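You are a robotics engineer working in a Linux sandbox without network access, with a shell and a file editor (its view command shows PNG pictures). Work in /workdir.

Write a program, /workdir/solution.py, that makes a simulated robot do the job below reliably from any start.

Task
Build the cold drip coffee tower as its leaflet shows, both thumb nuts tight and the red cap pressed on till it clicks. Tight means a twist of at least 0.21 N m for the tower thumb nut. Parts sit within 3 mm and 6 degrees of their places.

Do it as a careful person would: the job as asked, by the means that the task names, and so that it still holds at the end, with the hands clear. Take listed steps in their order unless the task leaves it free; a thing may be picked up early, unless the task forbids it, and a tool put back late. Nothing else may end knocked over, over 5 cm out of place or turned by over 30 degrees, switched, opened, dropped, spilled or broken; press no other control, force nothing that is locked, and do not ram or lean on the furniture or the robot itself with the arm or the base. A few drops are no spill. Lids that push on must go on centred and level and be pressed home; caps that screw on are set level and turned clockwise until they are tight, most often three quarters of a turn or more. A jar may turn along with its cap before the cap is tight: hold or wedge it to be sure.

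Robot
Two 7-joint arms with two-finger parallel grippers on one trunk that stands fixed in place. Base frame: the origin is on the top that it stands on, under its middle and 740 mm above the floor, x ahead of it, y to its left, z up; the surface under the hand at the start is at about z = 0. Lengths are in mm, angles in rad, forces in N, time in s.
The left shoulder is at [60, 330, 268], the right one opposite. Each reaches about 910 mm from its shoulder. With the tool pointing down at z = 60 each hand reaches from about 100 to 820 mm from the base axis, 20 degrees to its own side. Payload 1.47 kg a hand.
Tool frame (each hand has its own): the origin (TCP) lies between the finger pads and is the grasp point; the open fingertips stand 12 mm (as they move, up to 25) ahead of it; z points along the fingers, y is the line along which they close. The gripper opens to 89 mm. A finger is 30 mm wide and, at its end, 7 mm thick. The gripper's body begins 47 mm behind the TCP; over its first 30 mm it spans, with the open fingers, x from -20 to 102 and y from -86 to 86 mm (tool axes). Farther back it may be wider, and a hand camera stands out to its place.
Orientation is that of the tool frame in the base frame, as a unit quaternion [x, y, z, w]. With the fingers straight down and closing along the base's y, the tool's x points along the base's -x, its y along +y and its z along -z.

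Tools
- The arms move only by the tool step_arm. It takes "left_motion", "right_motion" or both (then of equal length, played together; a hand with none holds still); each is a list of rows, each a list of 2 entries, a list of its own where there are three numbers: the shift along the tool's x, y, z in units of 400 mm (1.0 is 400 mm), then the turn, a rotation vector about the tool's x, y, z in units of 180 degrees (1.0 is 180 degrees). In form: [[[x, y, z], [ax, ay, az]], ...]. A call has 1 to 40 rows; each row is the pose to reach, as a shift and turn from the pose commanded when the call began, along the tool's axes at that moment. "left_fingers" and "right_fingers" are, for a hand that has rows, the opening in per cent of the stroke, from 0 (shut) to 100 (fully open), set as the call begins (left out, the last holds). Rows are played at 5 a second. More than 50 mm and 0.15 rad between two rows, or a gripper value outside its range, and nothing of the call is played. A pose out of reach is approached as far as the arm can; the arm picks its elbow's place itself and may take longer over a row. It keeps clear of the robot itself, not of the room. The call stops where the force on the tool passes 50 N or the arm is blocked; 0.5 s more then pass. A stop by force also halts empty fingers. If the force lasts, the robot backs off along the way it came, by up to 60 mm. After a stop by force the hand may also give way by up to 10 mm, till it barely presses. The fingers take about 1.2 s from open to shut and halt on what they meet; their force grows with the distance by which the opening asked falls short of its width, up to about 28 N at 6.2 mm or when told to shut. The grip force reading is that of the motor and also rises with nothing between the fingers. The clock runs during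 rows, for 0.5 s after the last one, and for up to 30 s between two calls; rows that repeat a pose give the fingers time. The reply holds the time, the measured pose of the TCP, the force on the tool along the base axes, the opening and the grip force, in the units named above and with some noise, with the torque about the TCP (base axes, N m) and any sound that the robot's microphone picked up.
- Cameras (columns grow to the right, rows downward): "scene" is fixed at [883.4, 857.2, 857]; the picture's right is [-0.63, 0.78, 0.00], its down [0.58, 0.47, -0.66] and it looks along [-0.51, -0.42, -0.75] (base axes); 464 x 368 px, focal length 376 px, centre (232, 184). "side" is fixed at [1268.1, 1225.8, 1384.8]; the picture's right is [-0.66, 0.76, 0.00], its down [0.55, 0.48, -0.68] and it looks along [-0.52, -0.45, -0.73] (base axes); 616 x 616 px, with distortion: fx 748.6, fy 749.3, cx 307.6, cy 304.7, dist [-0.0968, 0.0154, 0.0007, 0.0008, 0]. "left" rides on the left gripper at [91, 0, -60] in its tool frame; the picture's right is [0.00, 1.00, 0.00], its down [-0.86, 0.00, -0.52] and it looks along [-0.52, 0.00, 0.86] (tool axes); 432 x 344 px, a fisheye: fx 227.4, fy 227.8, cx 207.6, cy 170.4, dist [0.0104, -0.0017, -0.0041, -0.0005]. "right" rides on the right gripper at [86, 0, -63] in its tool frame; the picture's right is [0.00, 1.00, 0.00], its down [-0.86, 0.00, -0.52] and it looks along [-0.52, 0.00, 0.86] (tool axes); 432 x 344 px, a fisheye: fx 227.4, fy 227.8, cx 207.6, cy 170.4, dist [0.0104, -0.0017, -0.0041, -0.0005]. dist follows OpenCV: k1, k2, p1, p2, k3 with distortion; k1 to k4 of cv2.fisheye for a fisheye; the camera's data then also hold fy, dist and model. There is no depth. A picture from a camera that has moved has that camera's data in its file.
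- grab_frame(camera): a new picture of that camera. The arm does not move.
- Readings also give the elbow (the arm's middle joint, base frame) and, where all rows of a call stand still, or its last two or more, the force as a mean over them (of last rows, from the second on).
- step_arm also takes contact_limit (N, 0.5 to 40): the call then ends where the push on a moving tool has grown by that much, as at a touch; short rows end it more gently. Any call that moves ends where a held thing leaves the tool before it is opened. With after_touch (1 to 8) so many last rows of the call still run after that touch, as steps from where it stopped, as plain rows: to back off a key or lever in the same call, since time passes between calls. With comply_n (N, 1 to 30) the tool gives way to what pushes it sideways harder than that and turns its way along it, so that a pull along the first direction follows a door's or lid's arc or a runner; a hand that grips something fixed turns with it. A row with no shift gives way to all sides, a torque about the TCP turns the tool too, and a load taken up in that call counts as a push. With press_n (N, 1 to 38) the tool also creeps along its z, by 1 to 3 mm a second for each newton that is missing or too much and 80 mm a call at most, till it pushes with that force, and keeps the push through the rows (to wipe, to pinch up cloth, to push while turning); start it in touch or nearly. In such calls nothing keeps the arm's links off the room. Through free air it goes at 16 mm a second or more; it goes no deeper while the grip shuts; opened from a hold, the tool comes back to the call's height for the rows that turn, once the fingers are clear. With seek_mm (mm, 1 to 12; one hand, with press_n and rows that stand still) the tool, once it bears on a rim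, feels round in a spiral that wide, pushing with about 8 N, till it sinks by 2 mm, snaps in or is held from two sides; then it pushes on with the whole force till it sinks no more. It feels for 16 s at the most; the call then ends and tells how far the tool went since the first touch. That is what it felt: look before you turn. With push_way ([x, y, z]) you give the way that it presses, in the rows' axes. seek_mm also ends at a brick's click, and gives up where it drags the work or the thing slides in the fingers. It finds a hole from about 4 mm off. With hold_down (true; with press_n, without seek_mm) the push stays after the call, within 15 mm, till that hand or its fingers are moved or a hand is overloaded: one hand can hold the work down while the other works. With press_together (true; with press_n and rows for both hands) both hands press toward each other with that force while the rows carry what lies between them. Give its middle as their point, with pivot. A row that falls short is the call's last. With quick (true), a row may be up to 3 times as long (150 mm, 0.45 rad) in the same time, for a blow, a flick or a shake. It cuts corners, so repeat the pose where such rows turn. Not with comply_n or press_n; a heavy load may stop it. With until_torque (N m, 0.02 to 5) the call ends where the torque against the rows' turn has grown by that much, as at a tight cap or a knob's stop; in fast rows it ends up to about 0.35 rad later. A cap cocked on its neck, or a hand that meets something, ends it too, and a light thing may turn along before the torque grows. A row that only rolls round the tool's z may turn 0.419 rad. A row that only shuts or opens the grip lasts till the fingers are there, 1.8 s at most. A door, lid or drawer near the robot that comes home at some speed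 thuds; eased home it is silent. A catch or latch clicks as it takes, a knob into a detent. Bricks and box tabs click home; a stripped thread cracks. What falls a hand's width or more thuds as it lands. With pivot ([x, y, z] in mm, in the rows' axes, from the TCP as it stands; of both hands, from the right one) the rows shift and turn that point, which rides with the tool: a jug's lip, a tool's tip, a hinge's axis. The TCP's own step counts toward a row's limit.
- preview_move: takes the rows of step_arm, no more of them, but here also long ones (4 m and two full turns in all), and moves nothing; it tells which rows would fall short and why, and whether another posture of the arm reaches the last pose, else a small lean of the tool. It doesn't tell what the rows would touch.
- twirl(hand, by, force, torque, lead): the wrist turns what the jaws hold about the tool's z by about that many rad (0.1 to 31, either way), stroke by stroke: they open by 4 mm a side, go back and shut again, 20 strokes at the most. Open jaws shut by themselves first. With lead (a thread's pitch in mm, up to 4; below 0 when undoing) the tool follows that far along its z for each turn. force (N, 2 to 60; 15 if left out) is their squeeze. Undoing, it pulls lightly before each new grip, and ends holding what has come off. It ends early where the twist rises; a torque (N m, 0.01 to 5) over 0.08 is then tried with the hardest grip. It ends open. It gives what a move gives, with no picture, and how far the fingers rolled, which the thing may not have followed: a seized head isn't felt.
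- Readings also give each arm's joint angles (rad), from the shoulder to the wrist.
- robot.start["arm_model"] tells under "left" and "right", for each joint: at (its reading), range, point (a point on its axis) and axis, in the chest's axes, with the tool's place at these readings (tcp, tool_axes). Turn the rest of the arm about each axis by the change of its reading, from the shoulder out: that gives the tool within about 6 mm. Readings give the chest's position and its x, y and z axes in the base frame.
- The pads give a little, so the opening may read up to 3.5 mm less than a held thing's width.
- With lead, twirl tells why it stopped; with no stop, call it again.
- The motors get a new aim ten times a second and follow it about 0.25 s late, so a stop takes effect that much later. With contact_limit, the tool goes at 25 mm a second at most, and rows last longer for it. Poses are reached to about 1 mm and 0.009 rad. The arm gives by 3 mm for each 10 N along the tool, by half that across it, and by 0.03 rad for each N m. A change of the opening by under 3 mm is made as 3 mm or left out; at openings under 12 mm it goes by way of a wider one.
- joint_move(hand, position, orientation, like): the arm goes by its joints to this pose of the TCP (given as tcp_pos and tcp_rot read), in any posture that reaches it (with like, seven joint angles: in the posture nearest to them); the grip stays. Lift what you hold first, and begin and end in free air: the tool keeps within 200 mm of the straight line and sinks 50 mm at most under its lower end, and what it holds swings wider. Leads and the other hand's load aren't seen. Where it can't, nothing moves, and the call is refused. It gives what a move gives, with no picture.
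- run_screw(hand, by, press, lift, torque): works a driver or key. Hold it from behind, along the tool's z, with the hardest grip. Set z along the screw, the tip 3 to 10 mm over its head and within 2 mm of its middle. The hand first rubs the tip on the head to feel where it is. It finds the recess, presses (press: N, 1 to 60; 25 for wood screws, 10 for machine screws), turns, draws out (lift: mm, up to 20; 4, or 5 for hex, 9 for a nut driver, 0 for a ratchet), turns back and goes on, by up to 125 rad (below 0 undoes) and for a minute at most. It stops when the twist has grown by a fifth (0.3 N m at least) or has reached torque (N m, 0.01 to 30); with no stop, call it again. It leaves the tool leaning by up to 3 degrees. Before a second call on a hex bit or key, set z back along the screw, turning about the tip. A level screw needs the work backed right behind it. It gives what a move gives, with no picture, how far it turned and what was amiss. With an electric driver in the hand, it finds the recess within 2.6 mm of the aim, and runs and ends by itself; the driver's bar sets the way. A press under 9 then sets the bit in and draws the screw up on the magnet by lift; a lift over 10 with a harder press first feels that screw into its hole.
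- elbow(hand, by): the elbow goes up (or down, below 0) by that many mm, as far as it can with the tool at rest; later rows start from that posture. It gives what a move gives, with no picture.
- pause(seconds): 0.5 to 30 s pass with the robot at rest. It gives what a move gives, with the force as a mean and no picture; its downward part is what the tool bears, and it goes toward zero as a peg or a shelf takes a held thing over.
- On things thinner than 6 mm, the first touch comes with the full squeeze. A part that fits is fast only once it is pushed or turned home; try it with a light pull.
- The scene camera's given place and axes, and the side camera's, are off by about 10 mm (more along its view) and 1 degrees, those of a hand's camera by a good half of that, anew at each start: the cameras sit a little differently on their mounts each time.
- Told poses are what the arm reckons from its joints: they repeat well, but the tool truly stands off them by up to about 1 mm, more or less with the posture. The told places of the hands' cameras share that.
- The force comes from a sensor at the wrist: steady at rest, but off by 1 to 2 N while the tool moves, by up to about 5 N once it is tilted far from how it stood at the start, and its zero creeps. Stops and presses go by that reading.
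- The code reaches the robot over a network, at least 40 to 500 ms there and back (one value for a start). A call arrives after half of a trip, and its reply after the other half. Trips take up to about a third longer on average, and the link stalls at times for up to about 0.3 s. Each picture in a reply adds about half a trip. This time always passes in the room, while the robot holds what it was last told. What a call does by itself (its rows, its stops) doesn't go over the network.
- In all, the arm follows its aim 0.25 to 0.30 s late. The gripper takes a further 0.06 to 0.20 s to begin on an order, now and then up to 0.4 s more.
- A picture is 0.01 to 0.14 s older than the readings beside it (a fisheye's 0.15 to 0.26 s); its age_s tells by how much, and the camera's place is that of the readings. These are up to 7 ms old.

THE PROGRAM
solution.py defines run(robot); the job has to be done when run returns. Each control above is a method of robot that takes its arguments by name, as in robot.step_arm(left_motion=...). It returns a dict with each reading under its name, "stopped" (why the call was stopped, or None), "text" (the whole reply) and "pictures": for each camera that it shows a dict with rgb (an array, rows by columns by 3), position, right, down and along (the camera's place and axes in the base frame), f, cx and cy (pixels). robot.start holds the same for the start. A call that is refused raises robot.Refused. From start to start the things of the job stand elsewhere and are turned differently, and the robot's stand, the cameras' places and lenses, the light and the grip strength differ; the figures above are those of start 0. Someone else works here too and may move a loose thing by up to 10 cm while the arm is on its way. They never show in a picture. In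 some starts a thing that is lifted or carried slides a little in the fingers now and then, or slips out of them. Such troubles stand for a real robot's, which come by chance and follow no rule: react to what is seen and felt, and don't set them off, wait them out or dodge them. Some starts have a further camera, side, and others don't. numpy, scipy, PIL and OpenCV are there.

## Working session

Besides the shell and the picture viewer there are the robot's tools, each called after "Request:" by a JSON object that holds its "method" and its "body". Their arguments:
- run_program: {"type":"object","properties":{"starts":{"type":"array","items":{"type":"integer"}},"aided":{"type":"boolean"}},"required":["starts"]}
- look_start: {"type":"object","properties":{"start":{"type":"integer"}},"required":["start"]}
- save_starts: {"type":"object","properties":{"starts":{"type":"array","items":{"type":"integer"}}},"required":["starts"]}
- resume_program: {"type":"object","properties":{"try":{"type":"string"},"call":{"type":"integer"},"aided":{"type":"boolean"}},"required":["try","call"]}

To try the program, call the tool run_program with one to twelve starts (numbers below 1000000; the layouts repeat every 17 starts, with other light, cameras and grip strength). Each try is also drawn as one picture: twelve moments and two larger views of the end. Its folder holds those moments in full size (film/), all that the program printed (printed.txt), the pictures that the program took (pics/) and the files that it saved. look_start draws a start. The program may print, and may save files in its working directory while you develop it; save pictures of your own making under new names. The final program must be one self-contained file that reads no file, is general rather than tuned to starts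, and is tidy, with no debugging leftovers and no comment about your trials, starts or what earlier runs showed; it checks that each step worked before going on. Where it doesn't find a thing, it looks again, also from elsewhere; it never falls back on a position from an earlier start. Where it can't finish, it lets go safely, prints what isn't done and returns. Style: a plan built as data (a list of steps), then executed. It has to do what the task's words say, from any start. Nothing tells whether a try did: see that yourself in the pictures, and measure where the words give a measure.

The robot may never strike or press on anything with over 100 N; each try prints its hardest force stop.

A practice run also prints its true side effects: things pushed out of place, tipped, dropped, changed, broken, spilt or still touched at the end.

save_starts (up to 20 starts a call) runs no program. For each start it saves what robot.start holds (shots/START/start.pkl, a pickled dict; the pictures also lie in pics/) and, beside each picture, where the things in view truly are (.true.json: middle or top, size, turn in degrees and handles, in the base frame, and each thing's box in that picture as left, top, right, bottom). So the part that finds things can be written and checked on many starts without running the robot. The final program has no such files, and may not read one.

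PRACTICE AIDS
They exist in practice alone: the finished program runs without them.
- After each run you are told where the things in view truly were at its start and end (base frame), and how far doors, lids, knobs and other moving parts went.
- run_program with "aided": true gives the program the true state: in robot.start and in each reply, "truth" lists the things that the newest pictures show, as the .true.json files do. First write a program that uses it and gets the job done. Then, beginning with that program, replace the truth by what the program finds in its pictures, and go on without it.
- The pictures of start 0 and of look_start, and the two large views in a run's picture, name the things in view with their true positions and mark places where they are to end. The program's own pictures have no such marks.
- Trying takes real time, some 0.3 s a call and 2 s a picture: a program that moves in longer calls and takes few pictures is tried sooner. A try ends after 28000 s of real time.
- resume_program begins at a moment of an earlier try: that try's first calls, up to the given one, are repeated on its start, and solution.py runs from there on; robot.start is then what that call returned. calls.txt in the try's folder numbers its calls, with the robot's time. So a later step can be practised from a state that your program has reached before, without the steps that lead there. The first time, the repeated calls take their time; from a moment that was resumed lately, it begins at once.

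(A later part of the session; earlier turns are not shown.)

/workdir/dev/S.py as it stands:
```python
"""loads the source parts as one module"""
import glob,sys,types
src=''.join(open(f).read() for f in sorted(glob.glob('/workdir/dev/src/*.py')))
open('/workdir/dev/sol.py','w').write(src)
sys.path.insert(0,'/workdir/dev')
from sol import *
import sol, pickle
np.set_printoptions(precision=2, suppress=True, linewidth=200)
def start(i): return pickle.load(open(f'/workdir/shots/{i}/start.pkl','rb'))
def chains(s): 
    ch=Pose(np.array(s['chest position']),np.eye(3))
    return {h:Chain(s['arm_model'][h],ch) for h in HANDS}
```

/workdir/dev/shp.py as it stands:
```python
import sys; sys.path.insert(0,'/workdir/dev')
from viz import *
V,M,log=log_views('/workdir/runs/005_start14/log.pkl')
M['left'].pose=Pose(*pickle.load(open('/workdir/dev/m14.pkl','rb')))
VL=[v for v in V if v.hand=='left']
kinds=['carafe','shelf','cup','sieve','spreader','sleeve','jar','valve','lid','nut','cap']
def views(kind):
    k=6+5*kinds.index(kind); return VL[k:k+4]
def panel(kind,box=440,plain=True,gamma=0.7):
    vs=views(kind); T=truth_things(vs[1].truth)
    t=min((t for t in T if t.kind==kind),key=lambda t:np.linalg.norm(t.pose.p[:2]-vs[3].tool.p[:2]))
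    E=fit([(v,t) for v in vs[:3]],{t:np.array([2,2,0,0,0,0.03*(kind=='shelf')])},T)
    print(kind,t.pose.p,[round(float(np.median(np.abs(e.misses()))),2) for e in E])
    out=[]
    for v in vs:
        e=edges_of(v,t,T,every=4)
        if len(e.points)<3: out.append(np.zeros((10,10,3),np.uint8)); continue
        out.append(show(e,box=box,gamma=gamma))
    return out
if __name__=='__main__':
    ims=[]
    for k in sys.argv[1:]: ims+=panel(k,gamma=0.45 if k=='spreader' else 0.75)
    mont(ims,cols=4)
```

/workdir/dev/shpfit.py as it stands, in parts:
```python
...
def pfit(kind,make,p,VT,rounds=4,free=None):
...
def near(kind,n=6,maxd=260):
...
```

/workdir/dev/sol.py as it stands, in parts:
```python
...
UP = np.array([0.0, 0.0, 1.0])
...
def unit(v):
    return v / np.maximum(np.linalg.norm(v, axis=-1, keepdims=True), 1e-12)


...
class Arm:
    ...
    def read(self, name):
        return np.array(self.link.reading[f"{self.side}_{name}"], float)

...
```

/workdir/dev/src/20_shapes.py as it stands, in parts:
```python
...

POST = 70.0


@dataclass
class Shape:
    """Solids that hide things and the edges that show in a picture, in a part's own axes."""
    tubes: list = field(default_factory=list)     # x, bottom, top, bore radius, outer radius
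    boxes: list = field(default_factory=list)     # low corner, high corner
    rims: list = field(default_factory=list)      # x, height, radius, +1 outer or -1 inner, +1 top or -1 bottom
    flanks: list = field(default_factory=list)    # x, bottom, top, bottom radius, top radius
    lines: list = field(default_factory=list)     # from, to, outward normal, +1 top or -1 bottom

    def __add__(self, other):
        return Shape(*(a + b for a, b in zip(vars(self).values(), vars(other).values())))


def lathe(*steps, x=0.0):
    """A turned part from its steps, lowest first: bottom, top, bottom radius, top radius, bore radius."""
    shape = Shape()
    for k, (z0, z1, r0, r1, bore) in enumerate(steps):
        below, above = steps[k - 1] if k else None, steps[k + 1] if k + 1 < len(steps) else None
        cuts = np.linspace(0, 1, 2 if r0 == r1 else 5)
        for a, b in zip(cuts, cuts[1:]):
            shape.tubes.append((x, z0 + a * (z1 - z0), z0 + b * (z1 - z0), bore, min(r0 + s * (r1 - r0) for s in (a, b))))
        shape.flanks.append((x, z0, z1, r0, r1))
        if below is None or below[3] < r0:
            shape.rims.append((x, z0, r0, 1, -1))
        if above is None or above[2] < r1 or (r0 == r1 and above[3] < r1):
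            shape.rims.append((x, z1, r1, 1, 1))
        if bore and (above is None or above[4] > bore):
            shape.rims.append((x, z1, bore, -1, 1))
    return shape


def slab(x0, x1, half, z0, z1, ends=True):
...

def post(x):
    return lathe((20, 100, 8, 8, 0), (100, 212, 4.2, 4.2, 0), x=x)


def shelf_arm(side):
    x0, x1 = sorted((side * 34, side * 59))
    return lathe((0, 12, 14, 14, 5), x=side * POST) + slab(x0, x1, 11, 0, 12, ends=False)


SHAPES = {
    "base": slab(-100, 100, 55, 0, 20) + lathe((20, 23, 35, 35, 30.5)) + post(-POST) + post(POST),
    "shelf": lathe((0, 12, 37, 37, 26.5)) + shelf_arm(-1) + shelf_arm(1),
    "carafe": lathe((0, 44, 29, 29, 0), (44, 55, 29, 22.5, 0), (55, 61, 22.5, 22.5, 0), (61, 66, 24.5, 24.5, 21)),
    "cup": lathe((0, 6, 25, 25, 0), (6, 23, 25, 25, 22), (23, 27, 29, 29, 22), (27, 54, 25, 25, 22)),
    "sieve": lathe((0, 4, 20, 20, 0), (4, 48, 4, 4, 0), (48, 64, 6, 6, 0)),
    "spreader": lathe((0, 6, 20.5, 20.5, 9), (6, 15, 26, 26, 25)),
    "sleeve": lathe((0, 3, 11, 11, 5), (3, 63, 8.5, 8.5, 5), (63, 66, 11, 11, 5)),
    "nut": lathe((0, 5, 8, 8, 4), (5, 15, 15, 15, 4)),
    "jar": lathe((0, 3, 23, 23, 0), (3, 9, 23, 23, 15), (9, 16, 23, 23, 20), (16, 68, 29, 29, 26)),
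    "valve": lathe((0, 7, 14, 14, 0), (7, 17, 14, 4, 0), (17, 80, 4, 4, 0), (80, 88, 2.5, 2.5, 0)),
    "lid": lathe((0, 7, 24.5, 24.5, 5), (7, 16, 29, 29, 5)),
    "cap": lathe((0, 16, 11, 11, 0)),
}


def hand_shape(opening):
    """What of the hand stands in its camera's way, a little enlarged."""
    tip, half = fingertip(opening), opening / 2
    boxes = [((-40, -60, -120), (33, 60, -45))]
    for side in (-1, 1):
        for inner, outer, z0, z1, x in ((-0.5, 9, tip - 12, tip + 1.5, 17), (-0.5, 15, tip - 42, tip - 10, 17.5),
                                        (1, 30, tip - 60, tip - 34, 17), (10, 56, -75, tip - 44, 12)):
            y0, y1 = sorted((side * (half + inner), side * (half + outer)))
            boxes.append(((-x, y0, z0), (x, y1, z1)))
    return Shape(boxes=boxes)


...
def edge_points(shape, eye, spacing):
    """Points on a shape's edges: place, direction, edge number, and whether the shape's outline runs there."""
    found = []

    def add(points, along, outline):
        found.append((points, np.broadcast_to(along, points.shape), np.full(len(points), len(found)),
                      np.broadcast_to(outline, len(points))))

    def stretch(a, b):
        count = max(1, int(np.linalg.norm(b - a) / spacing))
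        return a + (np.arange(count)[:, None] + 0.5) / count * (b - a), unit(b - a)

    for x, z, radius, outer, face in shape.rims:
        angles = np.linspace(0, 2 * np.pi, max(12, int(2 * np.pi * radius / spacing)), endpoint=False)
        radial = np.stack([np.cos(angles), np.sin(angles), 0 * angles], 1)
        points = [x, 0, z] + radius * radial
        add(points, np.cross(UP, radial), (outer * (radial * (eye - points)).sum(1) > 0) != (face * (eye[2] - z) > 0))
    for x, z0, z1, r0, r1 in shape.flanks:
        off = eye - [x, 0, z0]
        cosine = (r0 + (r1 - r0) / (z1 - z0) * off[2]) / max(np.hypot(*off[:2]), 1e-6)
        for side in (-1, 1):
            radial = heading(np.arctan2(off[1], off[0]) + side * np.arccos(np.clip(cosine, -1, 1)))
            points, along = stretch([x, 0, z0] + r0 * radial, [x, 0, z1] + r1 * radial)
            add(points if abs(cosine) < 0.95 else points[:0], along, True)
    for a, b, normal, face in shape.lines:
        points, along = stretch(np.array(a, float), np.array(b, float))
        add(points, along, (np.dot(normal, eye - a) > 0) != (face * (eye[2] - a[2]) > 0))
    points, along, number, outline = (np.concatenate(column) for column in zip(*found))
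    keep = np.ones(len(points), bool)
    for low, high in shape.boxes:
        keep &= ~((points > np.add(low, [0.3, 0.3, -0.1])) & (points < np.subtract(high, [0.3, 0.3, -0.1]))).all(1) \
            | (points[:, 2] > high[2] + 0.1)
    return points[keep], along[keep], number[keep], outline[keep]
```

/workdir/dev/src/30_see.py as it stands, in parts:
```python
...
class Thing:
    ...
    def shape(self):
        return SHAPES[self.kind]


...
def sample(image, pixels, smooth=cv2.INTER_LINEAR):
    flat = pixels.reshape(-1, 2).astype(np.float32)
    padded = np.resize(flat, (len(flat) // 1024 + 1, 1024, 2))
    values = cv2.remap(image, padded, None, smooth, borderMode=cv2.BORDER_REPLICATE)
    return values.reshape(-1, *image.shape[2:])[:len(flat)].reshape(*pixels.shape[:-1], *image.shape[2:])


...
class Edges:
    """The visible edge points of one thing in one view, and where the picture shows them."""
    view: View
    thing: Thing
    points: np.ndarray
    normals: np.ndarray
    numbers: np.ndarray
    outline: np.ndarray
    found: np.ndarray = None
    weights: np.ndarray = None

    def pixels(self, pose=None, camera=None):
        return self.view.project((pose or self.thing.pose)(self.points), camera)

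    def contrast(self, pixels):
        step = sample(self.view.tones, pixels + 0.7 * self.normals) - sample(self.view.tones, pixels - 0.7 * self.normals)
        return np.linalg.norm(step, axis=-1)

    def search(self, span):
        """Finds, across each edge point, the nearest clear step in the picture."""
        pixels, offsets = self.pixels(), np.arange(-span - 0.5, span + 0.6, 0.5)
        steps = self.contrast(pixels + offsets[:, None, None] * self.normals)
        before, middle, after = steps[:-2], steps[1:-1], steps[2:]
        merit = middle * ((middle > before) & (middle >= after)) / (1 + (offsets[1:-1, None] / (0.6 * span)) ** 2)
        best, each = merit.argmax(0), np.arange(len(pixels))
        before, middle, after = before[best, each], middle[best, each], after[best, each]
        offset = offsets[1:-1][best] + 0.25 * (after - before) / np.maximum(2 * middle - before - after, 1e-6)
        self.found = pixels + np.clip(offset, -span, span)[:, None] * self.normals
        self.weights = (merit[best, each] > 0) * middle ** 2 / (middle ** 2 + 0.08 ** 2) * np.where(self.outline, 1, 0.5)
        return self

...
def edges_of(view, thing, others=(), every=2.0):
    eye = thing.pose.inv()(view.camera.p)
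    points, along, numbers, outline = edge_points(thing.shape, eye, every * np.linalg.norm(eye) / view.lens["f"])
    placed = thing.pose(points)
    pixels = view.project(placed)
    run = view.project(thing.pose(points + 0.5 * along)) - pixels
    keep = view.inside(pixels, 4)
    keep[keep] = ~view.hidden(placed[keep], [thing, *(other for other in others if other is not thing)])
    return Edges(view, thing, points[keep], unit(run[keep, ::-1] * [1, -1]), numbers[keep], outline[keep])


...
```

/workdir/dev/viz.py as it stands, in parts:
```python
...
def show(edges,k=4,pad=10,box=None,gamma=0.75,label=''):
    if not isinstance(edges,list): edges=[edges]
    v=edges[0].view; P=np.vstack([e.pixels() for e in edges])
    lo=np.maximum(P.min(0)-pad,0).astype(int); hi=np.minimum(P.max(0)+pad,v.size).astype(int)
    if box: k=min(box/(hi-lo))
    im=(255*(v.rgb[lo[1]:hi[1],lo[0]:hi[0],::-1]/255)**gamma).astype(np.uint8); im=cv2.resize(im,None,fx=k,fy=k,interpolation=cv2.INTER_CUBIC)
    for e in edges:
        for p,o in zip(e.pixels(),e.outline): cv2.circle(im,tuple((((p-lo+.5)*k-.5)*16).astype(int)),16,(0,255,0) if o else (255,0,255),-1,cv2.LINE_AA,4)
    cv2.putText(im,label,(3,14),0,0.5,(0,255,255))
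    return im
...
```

View /workdir/v/a.png

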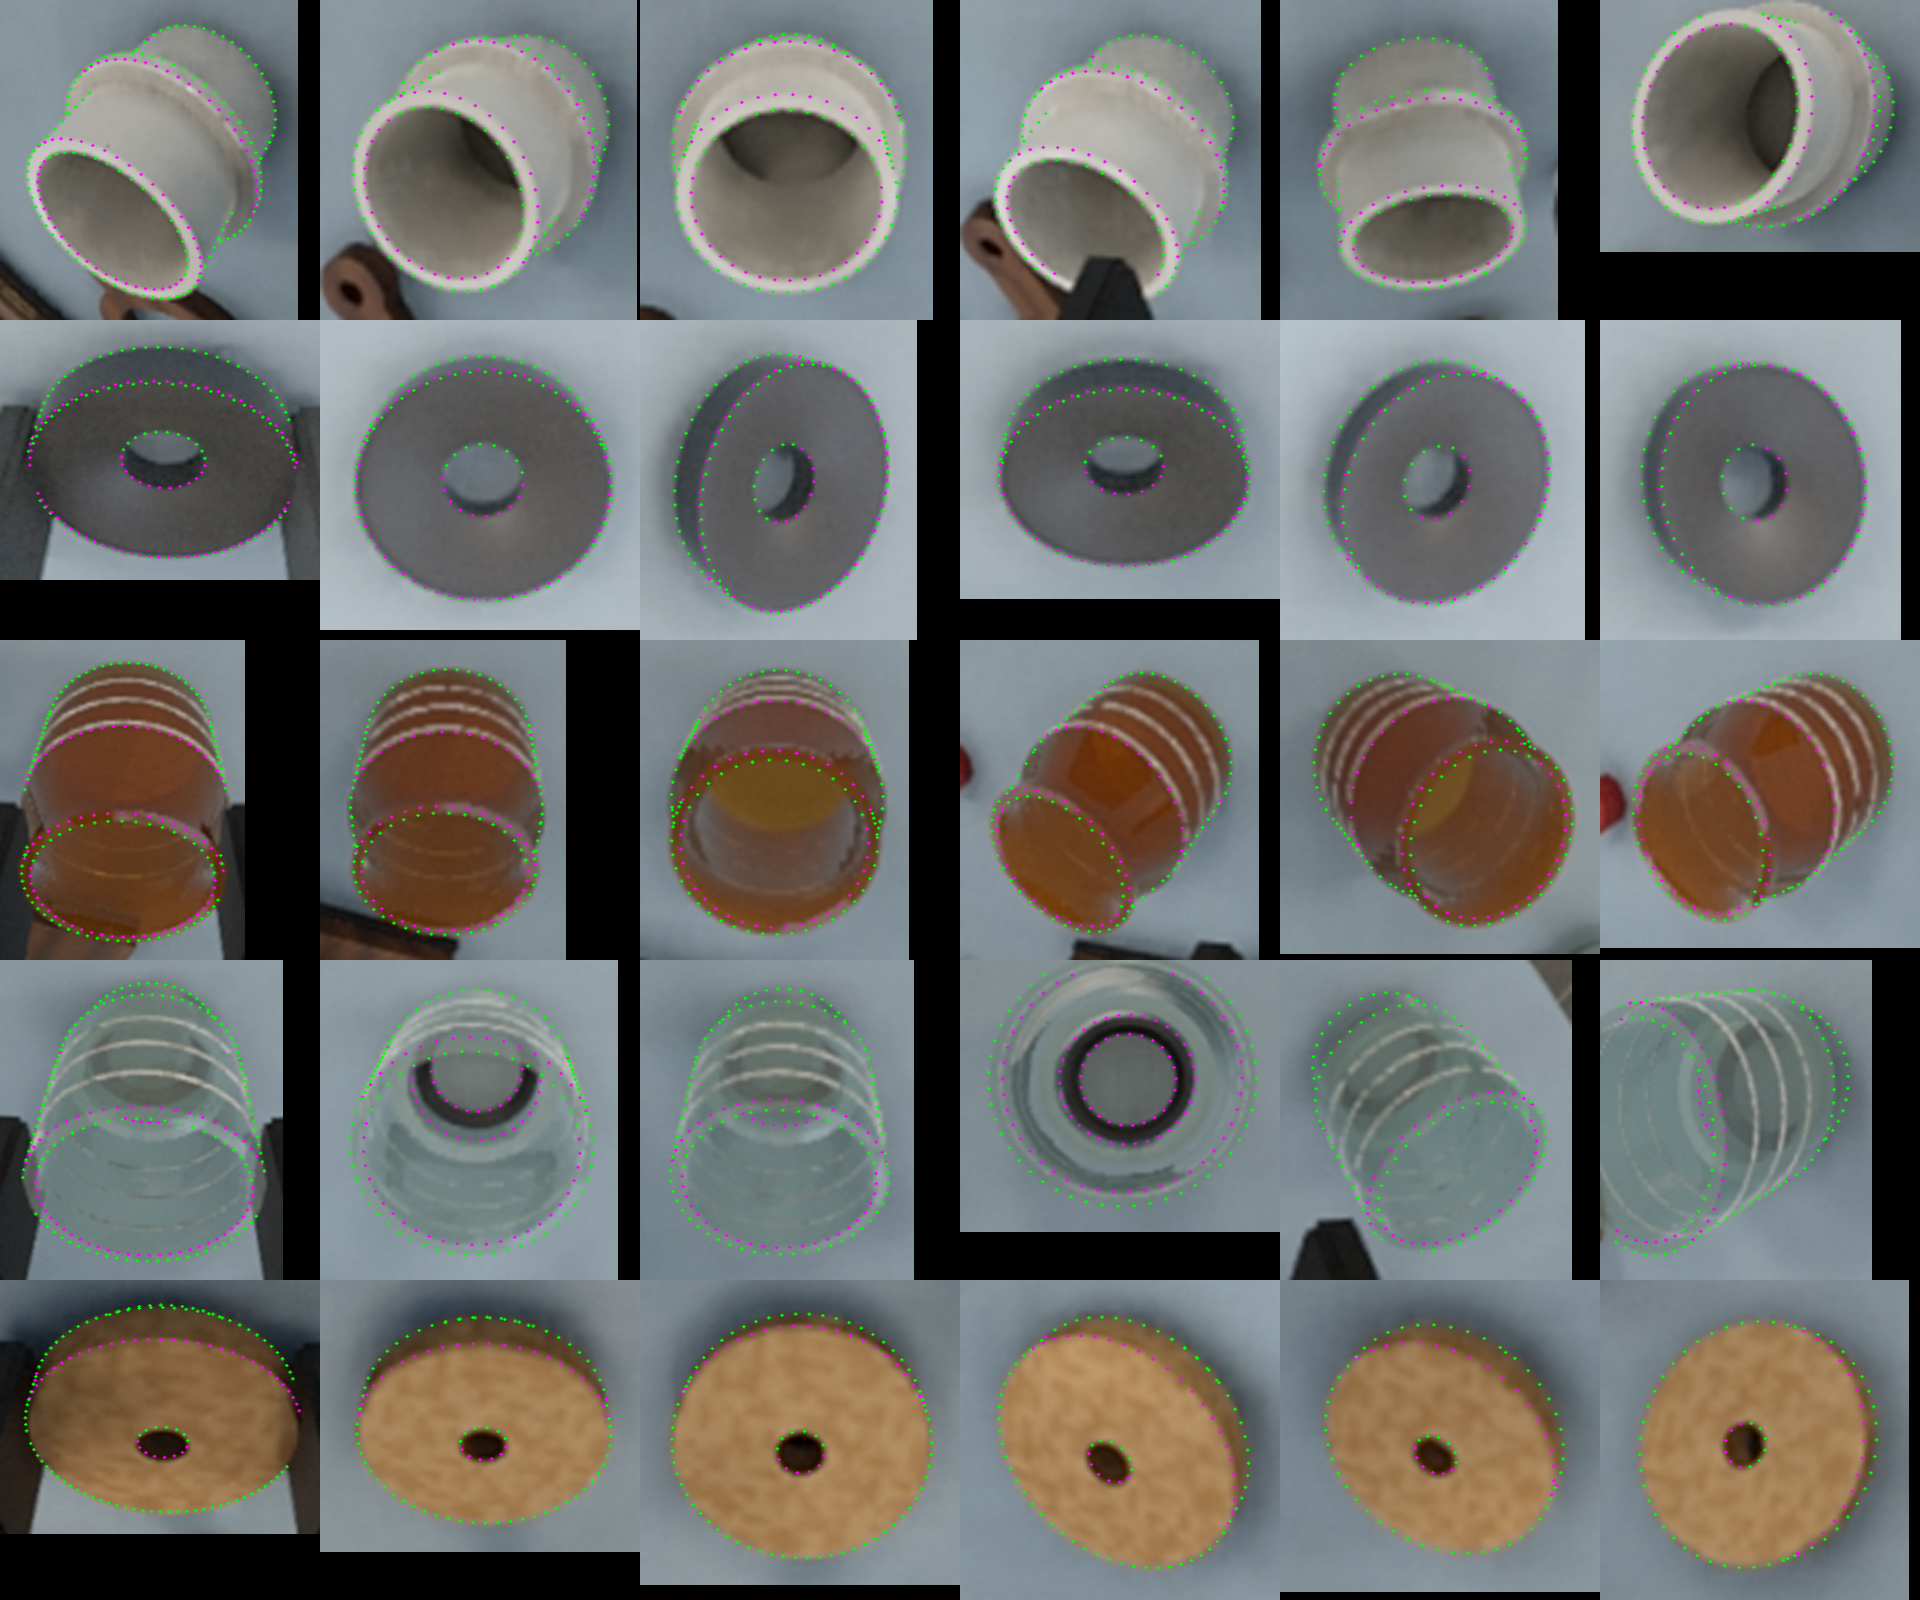

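View /workdir/v/b.png

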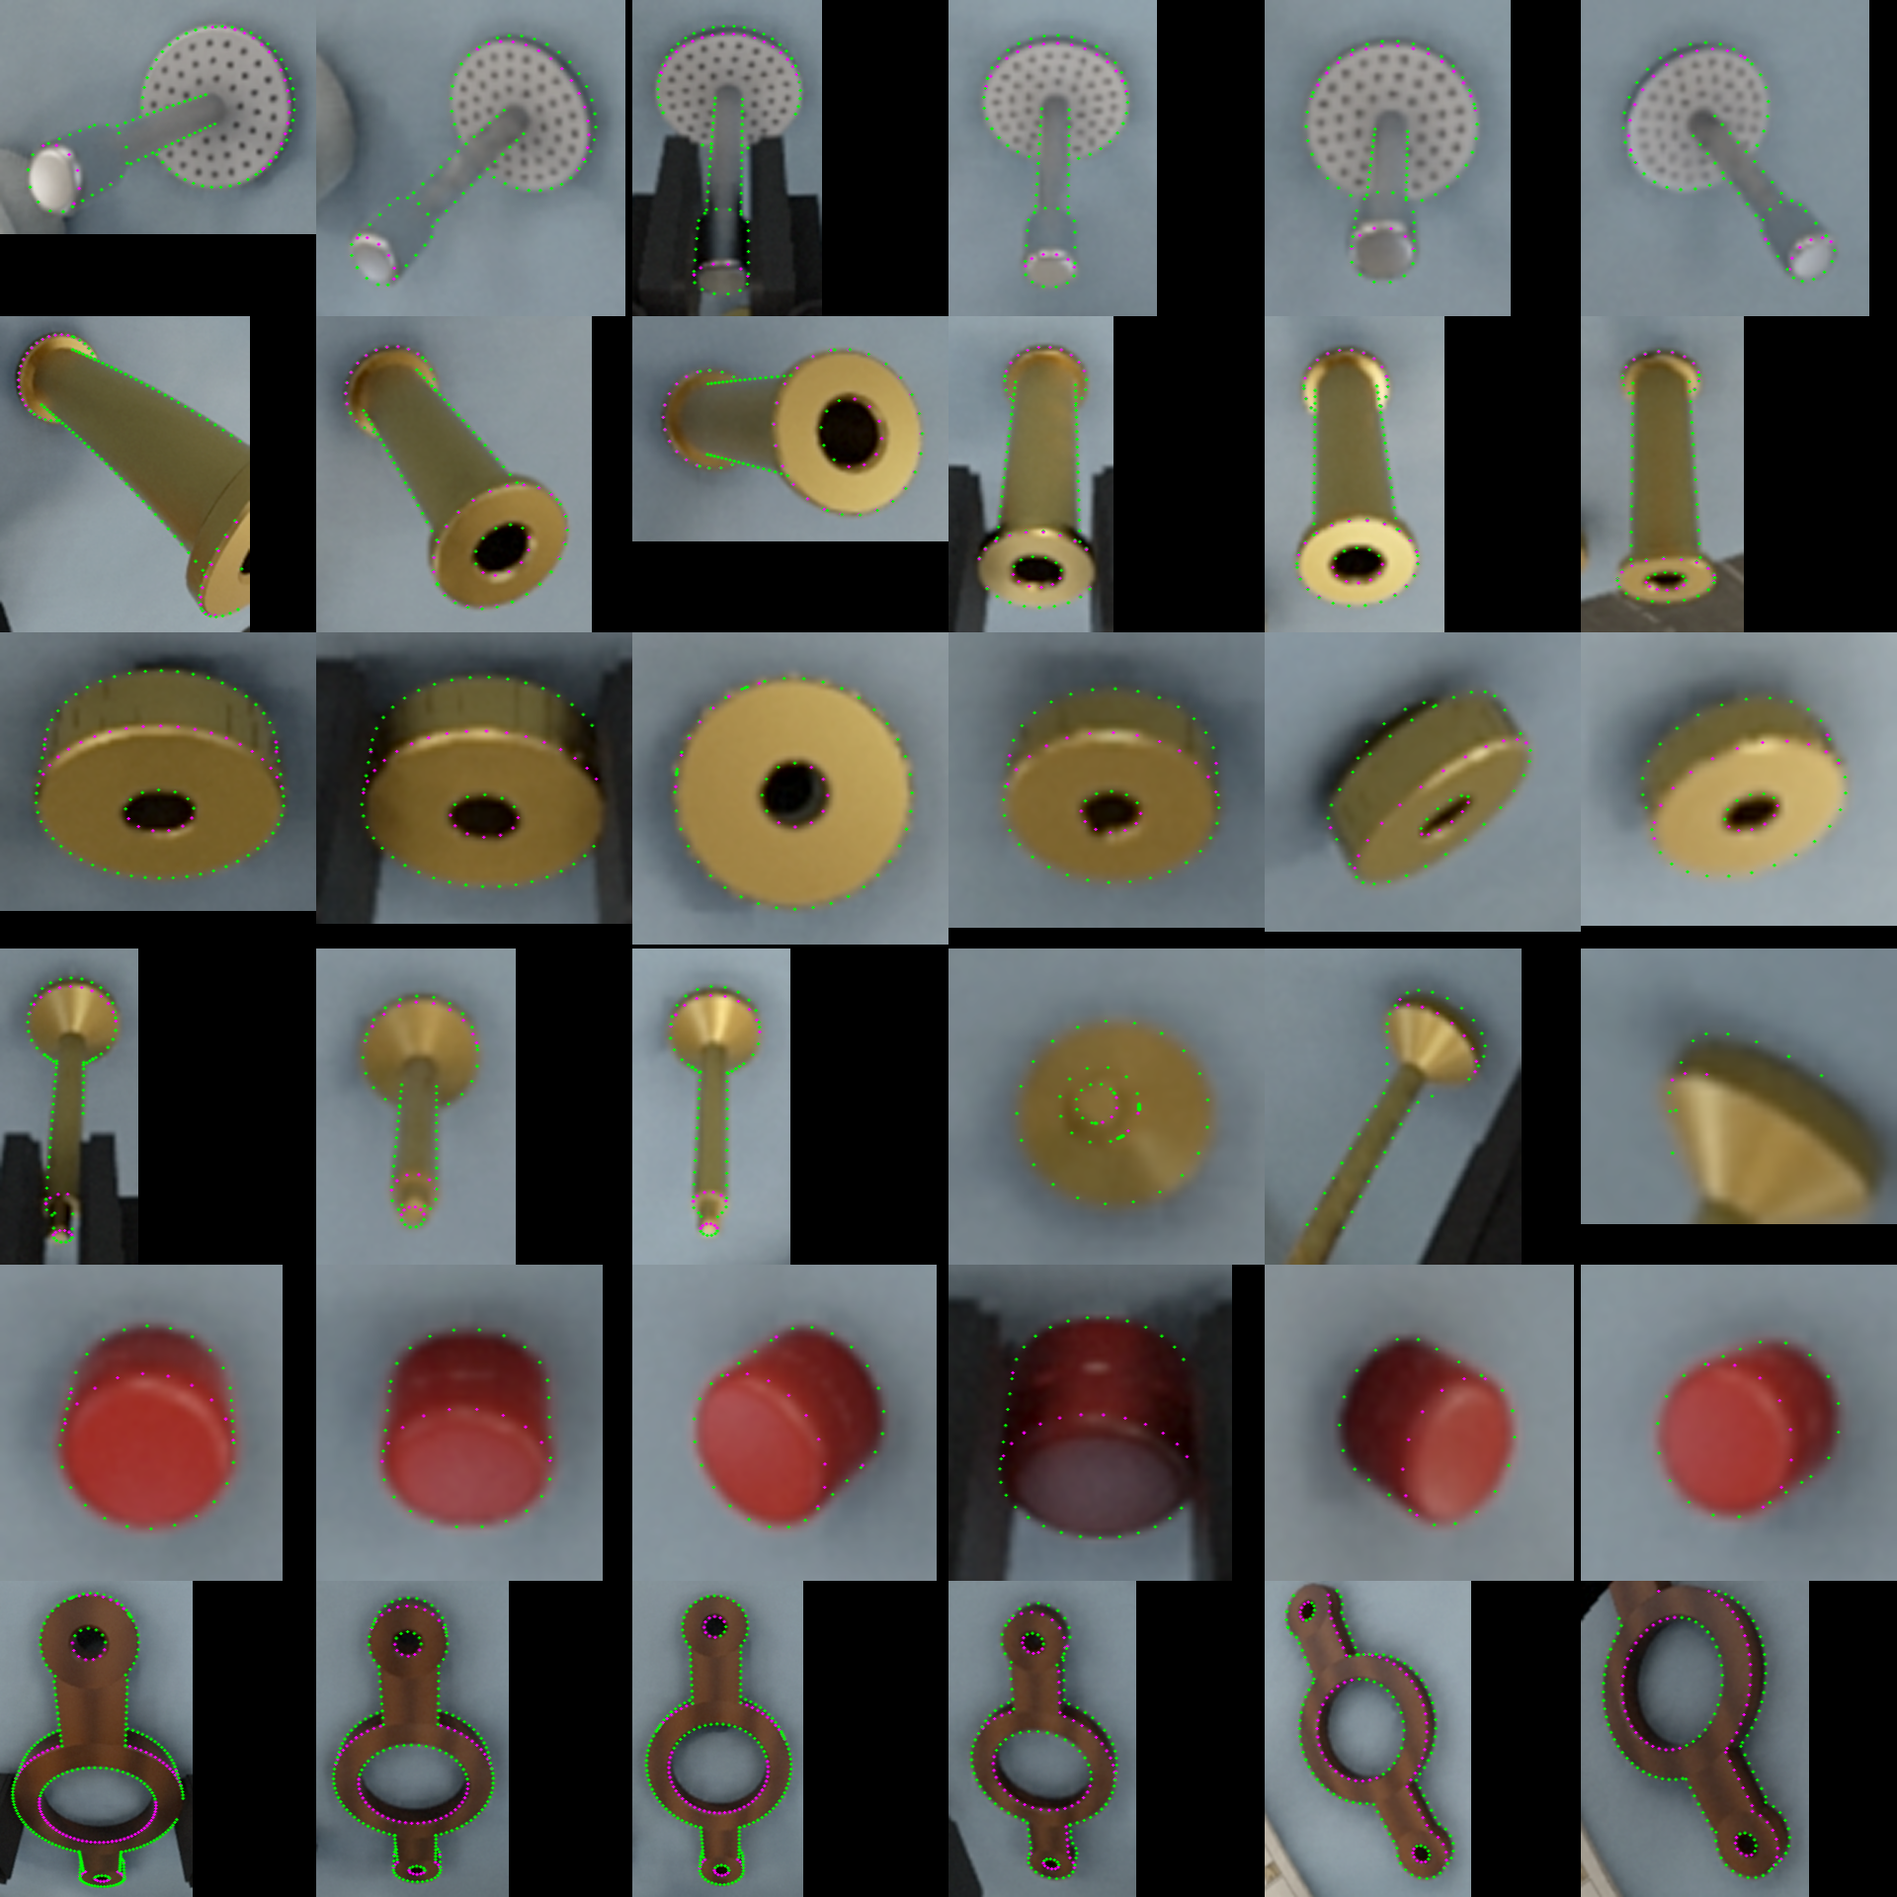

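```bash
cd /workdir/dev; python - <<'E'
s=open('src/20_shapes.py').read()
s=s.replace("""    lines: list = field(default_factory=list)     # from, to, outward normal, +1 top or -1 bottom
""","""    lines: list = field(default_factory=list)     # from, to, outward normal, +1 top or -1 bottom
    bands: list = field(default_factory=list)     # height, radius of a thin white ring
""")
s=s.replace("""            shape.rims.append((x, z1, bore, -1, 1))
""","""            shape.rims.append((x, z1, bore, -1, 1))
        if bore and below is None:
            shape.rims.append((x, z0, bore, -1, -1))
""")
a=s.index('def post(x)'); b=s.index('def hand_shape')
s=s[:a]+'''def post(x):
    return lathe((20, 100, 8, 8, 0), (100, 212, 4, 4, 0), x=x)


def shelf_arm(side):
    x0, x1 = sorted((side * 34, side * 60))
    return lathe((0, 11.7, 14, 14, 4.7), x=side * POST) + slab(x0, x1, 11, 0, 11.7, ends=False)


SHAPES = {
    "base": slab(-100, 100, 55, 0, 20) + lathe((20, 23, 35, 35, 30.5)) + post(-POST) + post(POST),
    "shelf": lathe((0, 11.7, 37, 37, 25.2)) + shelf_arm(-1) + shelf_arm(1),
    "carafe": lathe((0, 44, 29, 29, 0), (44, 57, 29, 23, 0), (57, 63, 23, 23, 0), (63, 66, 24.5, 24.5, 22))
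    + Shape(bands=[(z, 29.1) for z in (12.5, 25, 37.5)]),
    "cup": lathe((0, 6, 24.2, 24.2, 0), (6, 26, 24.2, 24.2, 21), (26, 29.3, 29.2, 29.2, 21), (29.3, 54, 24.2, 24.2, 21)),
    "sieve": lathe((0, 4, 19.7, 19.7, 0), (4, 50, 3.8, 3.8, 0), (50, 64, 5.6, 5.6, 0)),
    "spreader": lathe((0, 5, 19, 19, 8.4), (5, 8.6, 26, 26, 8.4), (8.6, 15, 26, 26, 25.7)),
    "sleeve": lathe((0, 2.5, 11, 11, 4.7), (2.5, 63.5, 8.1, 8.1, 4.7), (63.5, 66, 11, 11, 4.7)),
    "nut": lathe((0, 5.7, 8, 8, 4.2), (5.7, 15, 15.1, 15.1, 4.2)),
    "jar": lathe((0, 3, 24.3, 24.3, 0), (3, 7, 24.3, 24.3, 15), (7, 18, 24.3, 24.3, 20), (18, 68, 29.2, 29.2, 26.2))
    + Shape(bands=[(z, 29.3) for z in (32, 44, 56)]),
    "valve": lathe((0, 6, 13.8, 13.8, 0), (6, 18, 13.8, 3.9, 0), (18, 80, 3.9, 3.9, 0), (80, 88, 2.1, 2.1, 0)),
    "lid": lathe((0, 7, 24.5, 24.5, 5.2), (7, 16, 29, 29, 5.2)),
    "cap": lathe((0, 15.3, 10.7, 10.7, 0)),
}


'''+s[b:]
s=s.replace('''    """Points on a shape's edges: place, direction, edge number, and whether the shape's outline runs there."""''','''    """Points on a shape's edges: place, direction, edge number and sort (CREASE, OUTLINE or BAND)."""''')
s=s.replace('''    def add(points, along, outline):
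        found.append((points, np.broadcast_to(along, points.shape), np.full(len(points), len(found)),
                      np.broadcast_to(outline, len(points))))
''','''    def add(points, along, sort):
        found.append((points, np.broadcast_to(along, points.shape), np.full(len(points), len(found)),
                      np.broadcast_to(sort, len(points)).astype(int)))

    def circle(radius):
        angles = np.linspace(0, 2 * np.pi, max(12, int(2 * np.pi * radius / spacing)), endpoint=False)
        return np.stack([np.cos(angles), np.sin(angles), 0 * angles], 1)
''')
s=s.replace('''        angles = np.linspace(0, 2 * np.pi, max(12, int(2 * np.pi * radius / spacing)), endpoint=False)
        radial = np.stack([np.cos(angles), np.sin(angles), 0 * angles], 1)
        points = [x, 0, z] + radius * radial
''','''        radial = circle(radius)
        points = [x, 0, z] + radius * radial
''')
s=s.replace('''    for x, z0, z1, r0, r1 in shape.flanks:
''','''    for z, radius in shape.bands:
        radial = circle(radius)
        radial = radial[(unit(eye - z * UP - radius * radial) * radial).sum(1) > 0.25]
        add(z * UP + radius * radial, np.cross(UP, radial), BAND)
    for x, z0, z1, r0, r1 in shape.flanks:
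''')
s=s.replace("along, True)","along, OUTLINE)")
s=s.replace("points, along, number, outline = (np","points, along, number, sort = (np").replace("number[keep], outline[keep]","number[keep], sort[keep]")
s=s.replace("POST = 70.0\n","POST = 70.0\nCREASE, OUTLINE, BAND = 0, 1, 2\n")
open('src/20_shapes.py','w').write(s)
s=open('src/30_see.py').read()
s=s.replace("    outline: np.ndarray\n","    sorts: np.ndarray\n")
s=s.replace('''        step = sample(self.view.tones, pixels + 0.7 * self.normals) - sample(self.view.tones, pixels - 0.7 * self.normals)
        return np.linalg.norm(step, axis=-1)
''','''        def tones(across):
            return sample(self.view.tones, pixels + across * self.normals)

        step = np.linalg.norm(tones(0.7) - tones(-0.7), axis=-1)
        if not (self.sorts == BAND).any():
            return step
        ridge = 2 * tones(0)[..., 0] - tones(1.5)[..., 0] - tones(-1.5)[..., 0]
        return np.where(self.sorts == BAND, np.maximum(ridge, 0), step)
''')
s=s.replace("np.where(self.outline, 1, 0.5)","np.where(self.sorts, 1, 0.5)")
s=s.replace("points, along, numbers, outline = edge_points","points, along, numbers, sorts = edge_points").replace("numbers[keep], outline[keep])","numbers[keep], sorts[keep])")
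open('src/30_see.py','w').write(s)
s=open('viz.py').read()
s=s.replace("zip(e.pixels(),e.outline)","zip(e.pixels(),e.sorts)").replace("(0,255,0) if o else (255,0,255)","[(255,0,255),(0,255,0),(0,0,255)][o]")
open('viz.py','w').write(s)
E
cat > t1.py <<'E'
from shpfit import *
base={k:sol.SHAPES[k] for k in ('jar','carafe')}
from dataclasses import replace
for k,z in (('jar',(32,44,56)),('carafe',(12.5,25,37.5))):
    pfit(k,lambda z1,z2,z3: replace(base[k],bands=[(x,29.2) for x in (z1,z2,z3)]),dict(zip(('z1','z2','z3'),z)),near(k))
E
python t1.py; grep -A14 "force on the tool changed" /workdir/runs/005_start14/printed.txt | grep -E "^left t|contact_force" | head -12 | cut -c1-220
```

```text
jar {'z1': 32.0, 'z2': 44.0, 'z3': 56.0}
jar {'z1': 31.75, 'z2': 44.0, 'z3': 56.25}
jar {'z1': 31.88, 'z2': 44.0, 'z3': 56.12}
jar {'z1': 31.82, 'z2': 44.0, 'z3': 56.19}
carafe {'z1': 13.0, 'z2': 25.0, 'z3': 37.5}
carafe {'z1': 13.0, 'z2': 25.25, 'z3': 37.5}
carafe {'z1': 13.12, 'z2': 25.38, 'z3': 37.5}
carafe {'z1': 13.12, 'z2': 25.32, 'z3': 37.44}
left t 66.6 to [479.   339.    68.17] err [6.3  0.5  6.13] aerr [  7.81 -22.7   -5.02] F [-0.6, -0.2, 7.2] open 49.1 27.0 q [-0.073, 0.103, 0.052, 2.423, -0.023, 0.592, 0.654] stop stopped in row 1 (left hand): the force
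left_contact_force: [-0.6, -0.2, 7.2]
right_contact_force: [-0.4, -0.3, 0.4]
left t 69.3 to [485.3 339.5  74.3] err [ 0.2  0.  -0.1] aerr [-0.65  1.89  0.  ] F [-0.2, 0.2, 0.0] open 82.3 0.0 q [-0.073, 0.105, 0.052, 2.419, -0.023, 0.595, 0.656] stop None []
left t 71.3 to [479. 339. 330.] err [-1.7  0.7 -3. ] aerr [-2.54  1.24  5.09] F [-0.3, -0.1, -0.1] open 82.3 0.0 q [-0.075, -0.209, 0.044, 1.979, 0.012, 1.372, 0.634] stop None []
left t 74.2 to [257. 147. 330.] err [ 1.2  0.5 -1.1] aerr [-7.99  0.49  0.08] F [-0.2, 0.2, 0.1] open 88.9 0.0 q [0.304, -0.766, 0.284, 2.36, 0.204, 1.525, 0.38] stop None []
left t 77.0 to [167.67 157.97 330.  ] err [16.33 -1.27 -2.9 ] aerr [-7.99  0.49  6.07] F [-0.2, 0.2, 0.1] open 88.9 0.1 q [0.436, -0.99, 0.278, 2.461, 0.239, 1.648, 0.492] stop stopped in row 2 (left hand): the arm was b
left t 79.4 to [167.67 157.97  87.  ] err [ 13.93  -1.27 190.6 ] aerr [-3.02 16.22  8.07] F [-0.2, 0.2, 0.0] open 88.9 0.1 q [0.515, -1.012, 0.271, 2.615, 0.243, 1.532, 0.536] stop stopped in row 3 (left hand): the arm w
left t 81.9 to [237.15 149.44  82.  ] err [-0.35 -0.04 -0.4 ] aerr [-2.    0.12 -1.92] F [-0.2, -0.1, 0.1] open 88.9 0.1 q [0.459, -0.538, 0.415, 2.972, 0.33, 0.696, 0.44] stop None []
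left t 84.6 to [286.78 143.34  67.  ] err [-0.88  0.06  0.3 ] aerr [-2.12 -1.87 -1.92] F [-0.1, 0.2, 0.1] open 88.9 0.0 q [0.326, -0.298, 0.408, 2.861, 0.222, 0.565, 0.408] stop None []
left t 86.6 to [257. 147.  67.] err [-0.6 -0.2 -0.2] aerr [-2.12 -1.87 -1.92] F [-0.1, 0.1, 0.3] open 88.9 0.1 q [0.4, -0.4, 0.422, 2.937, 0.291, 0.59, 0.424] stop None []
left t 88.1 to [257.   147.    19.26] err [-0.8  -0.2   0.24] aerr [-2.    0.12 -1.92] F [-0.1, 0.2, 0.0] open 88.9 0.1 q [0.342, -0.162, 0.475, 2.958, 0.23, 0.335, 0.471] stop None []
```

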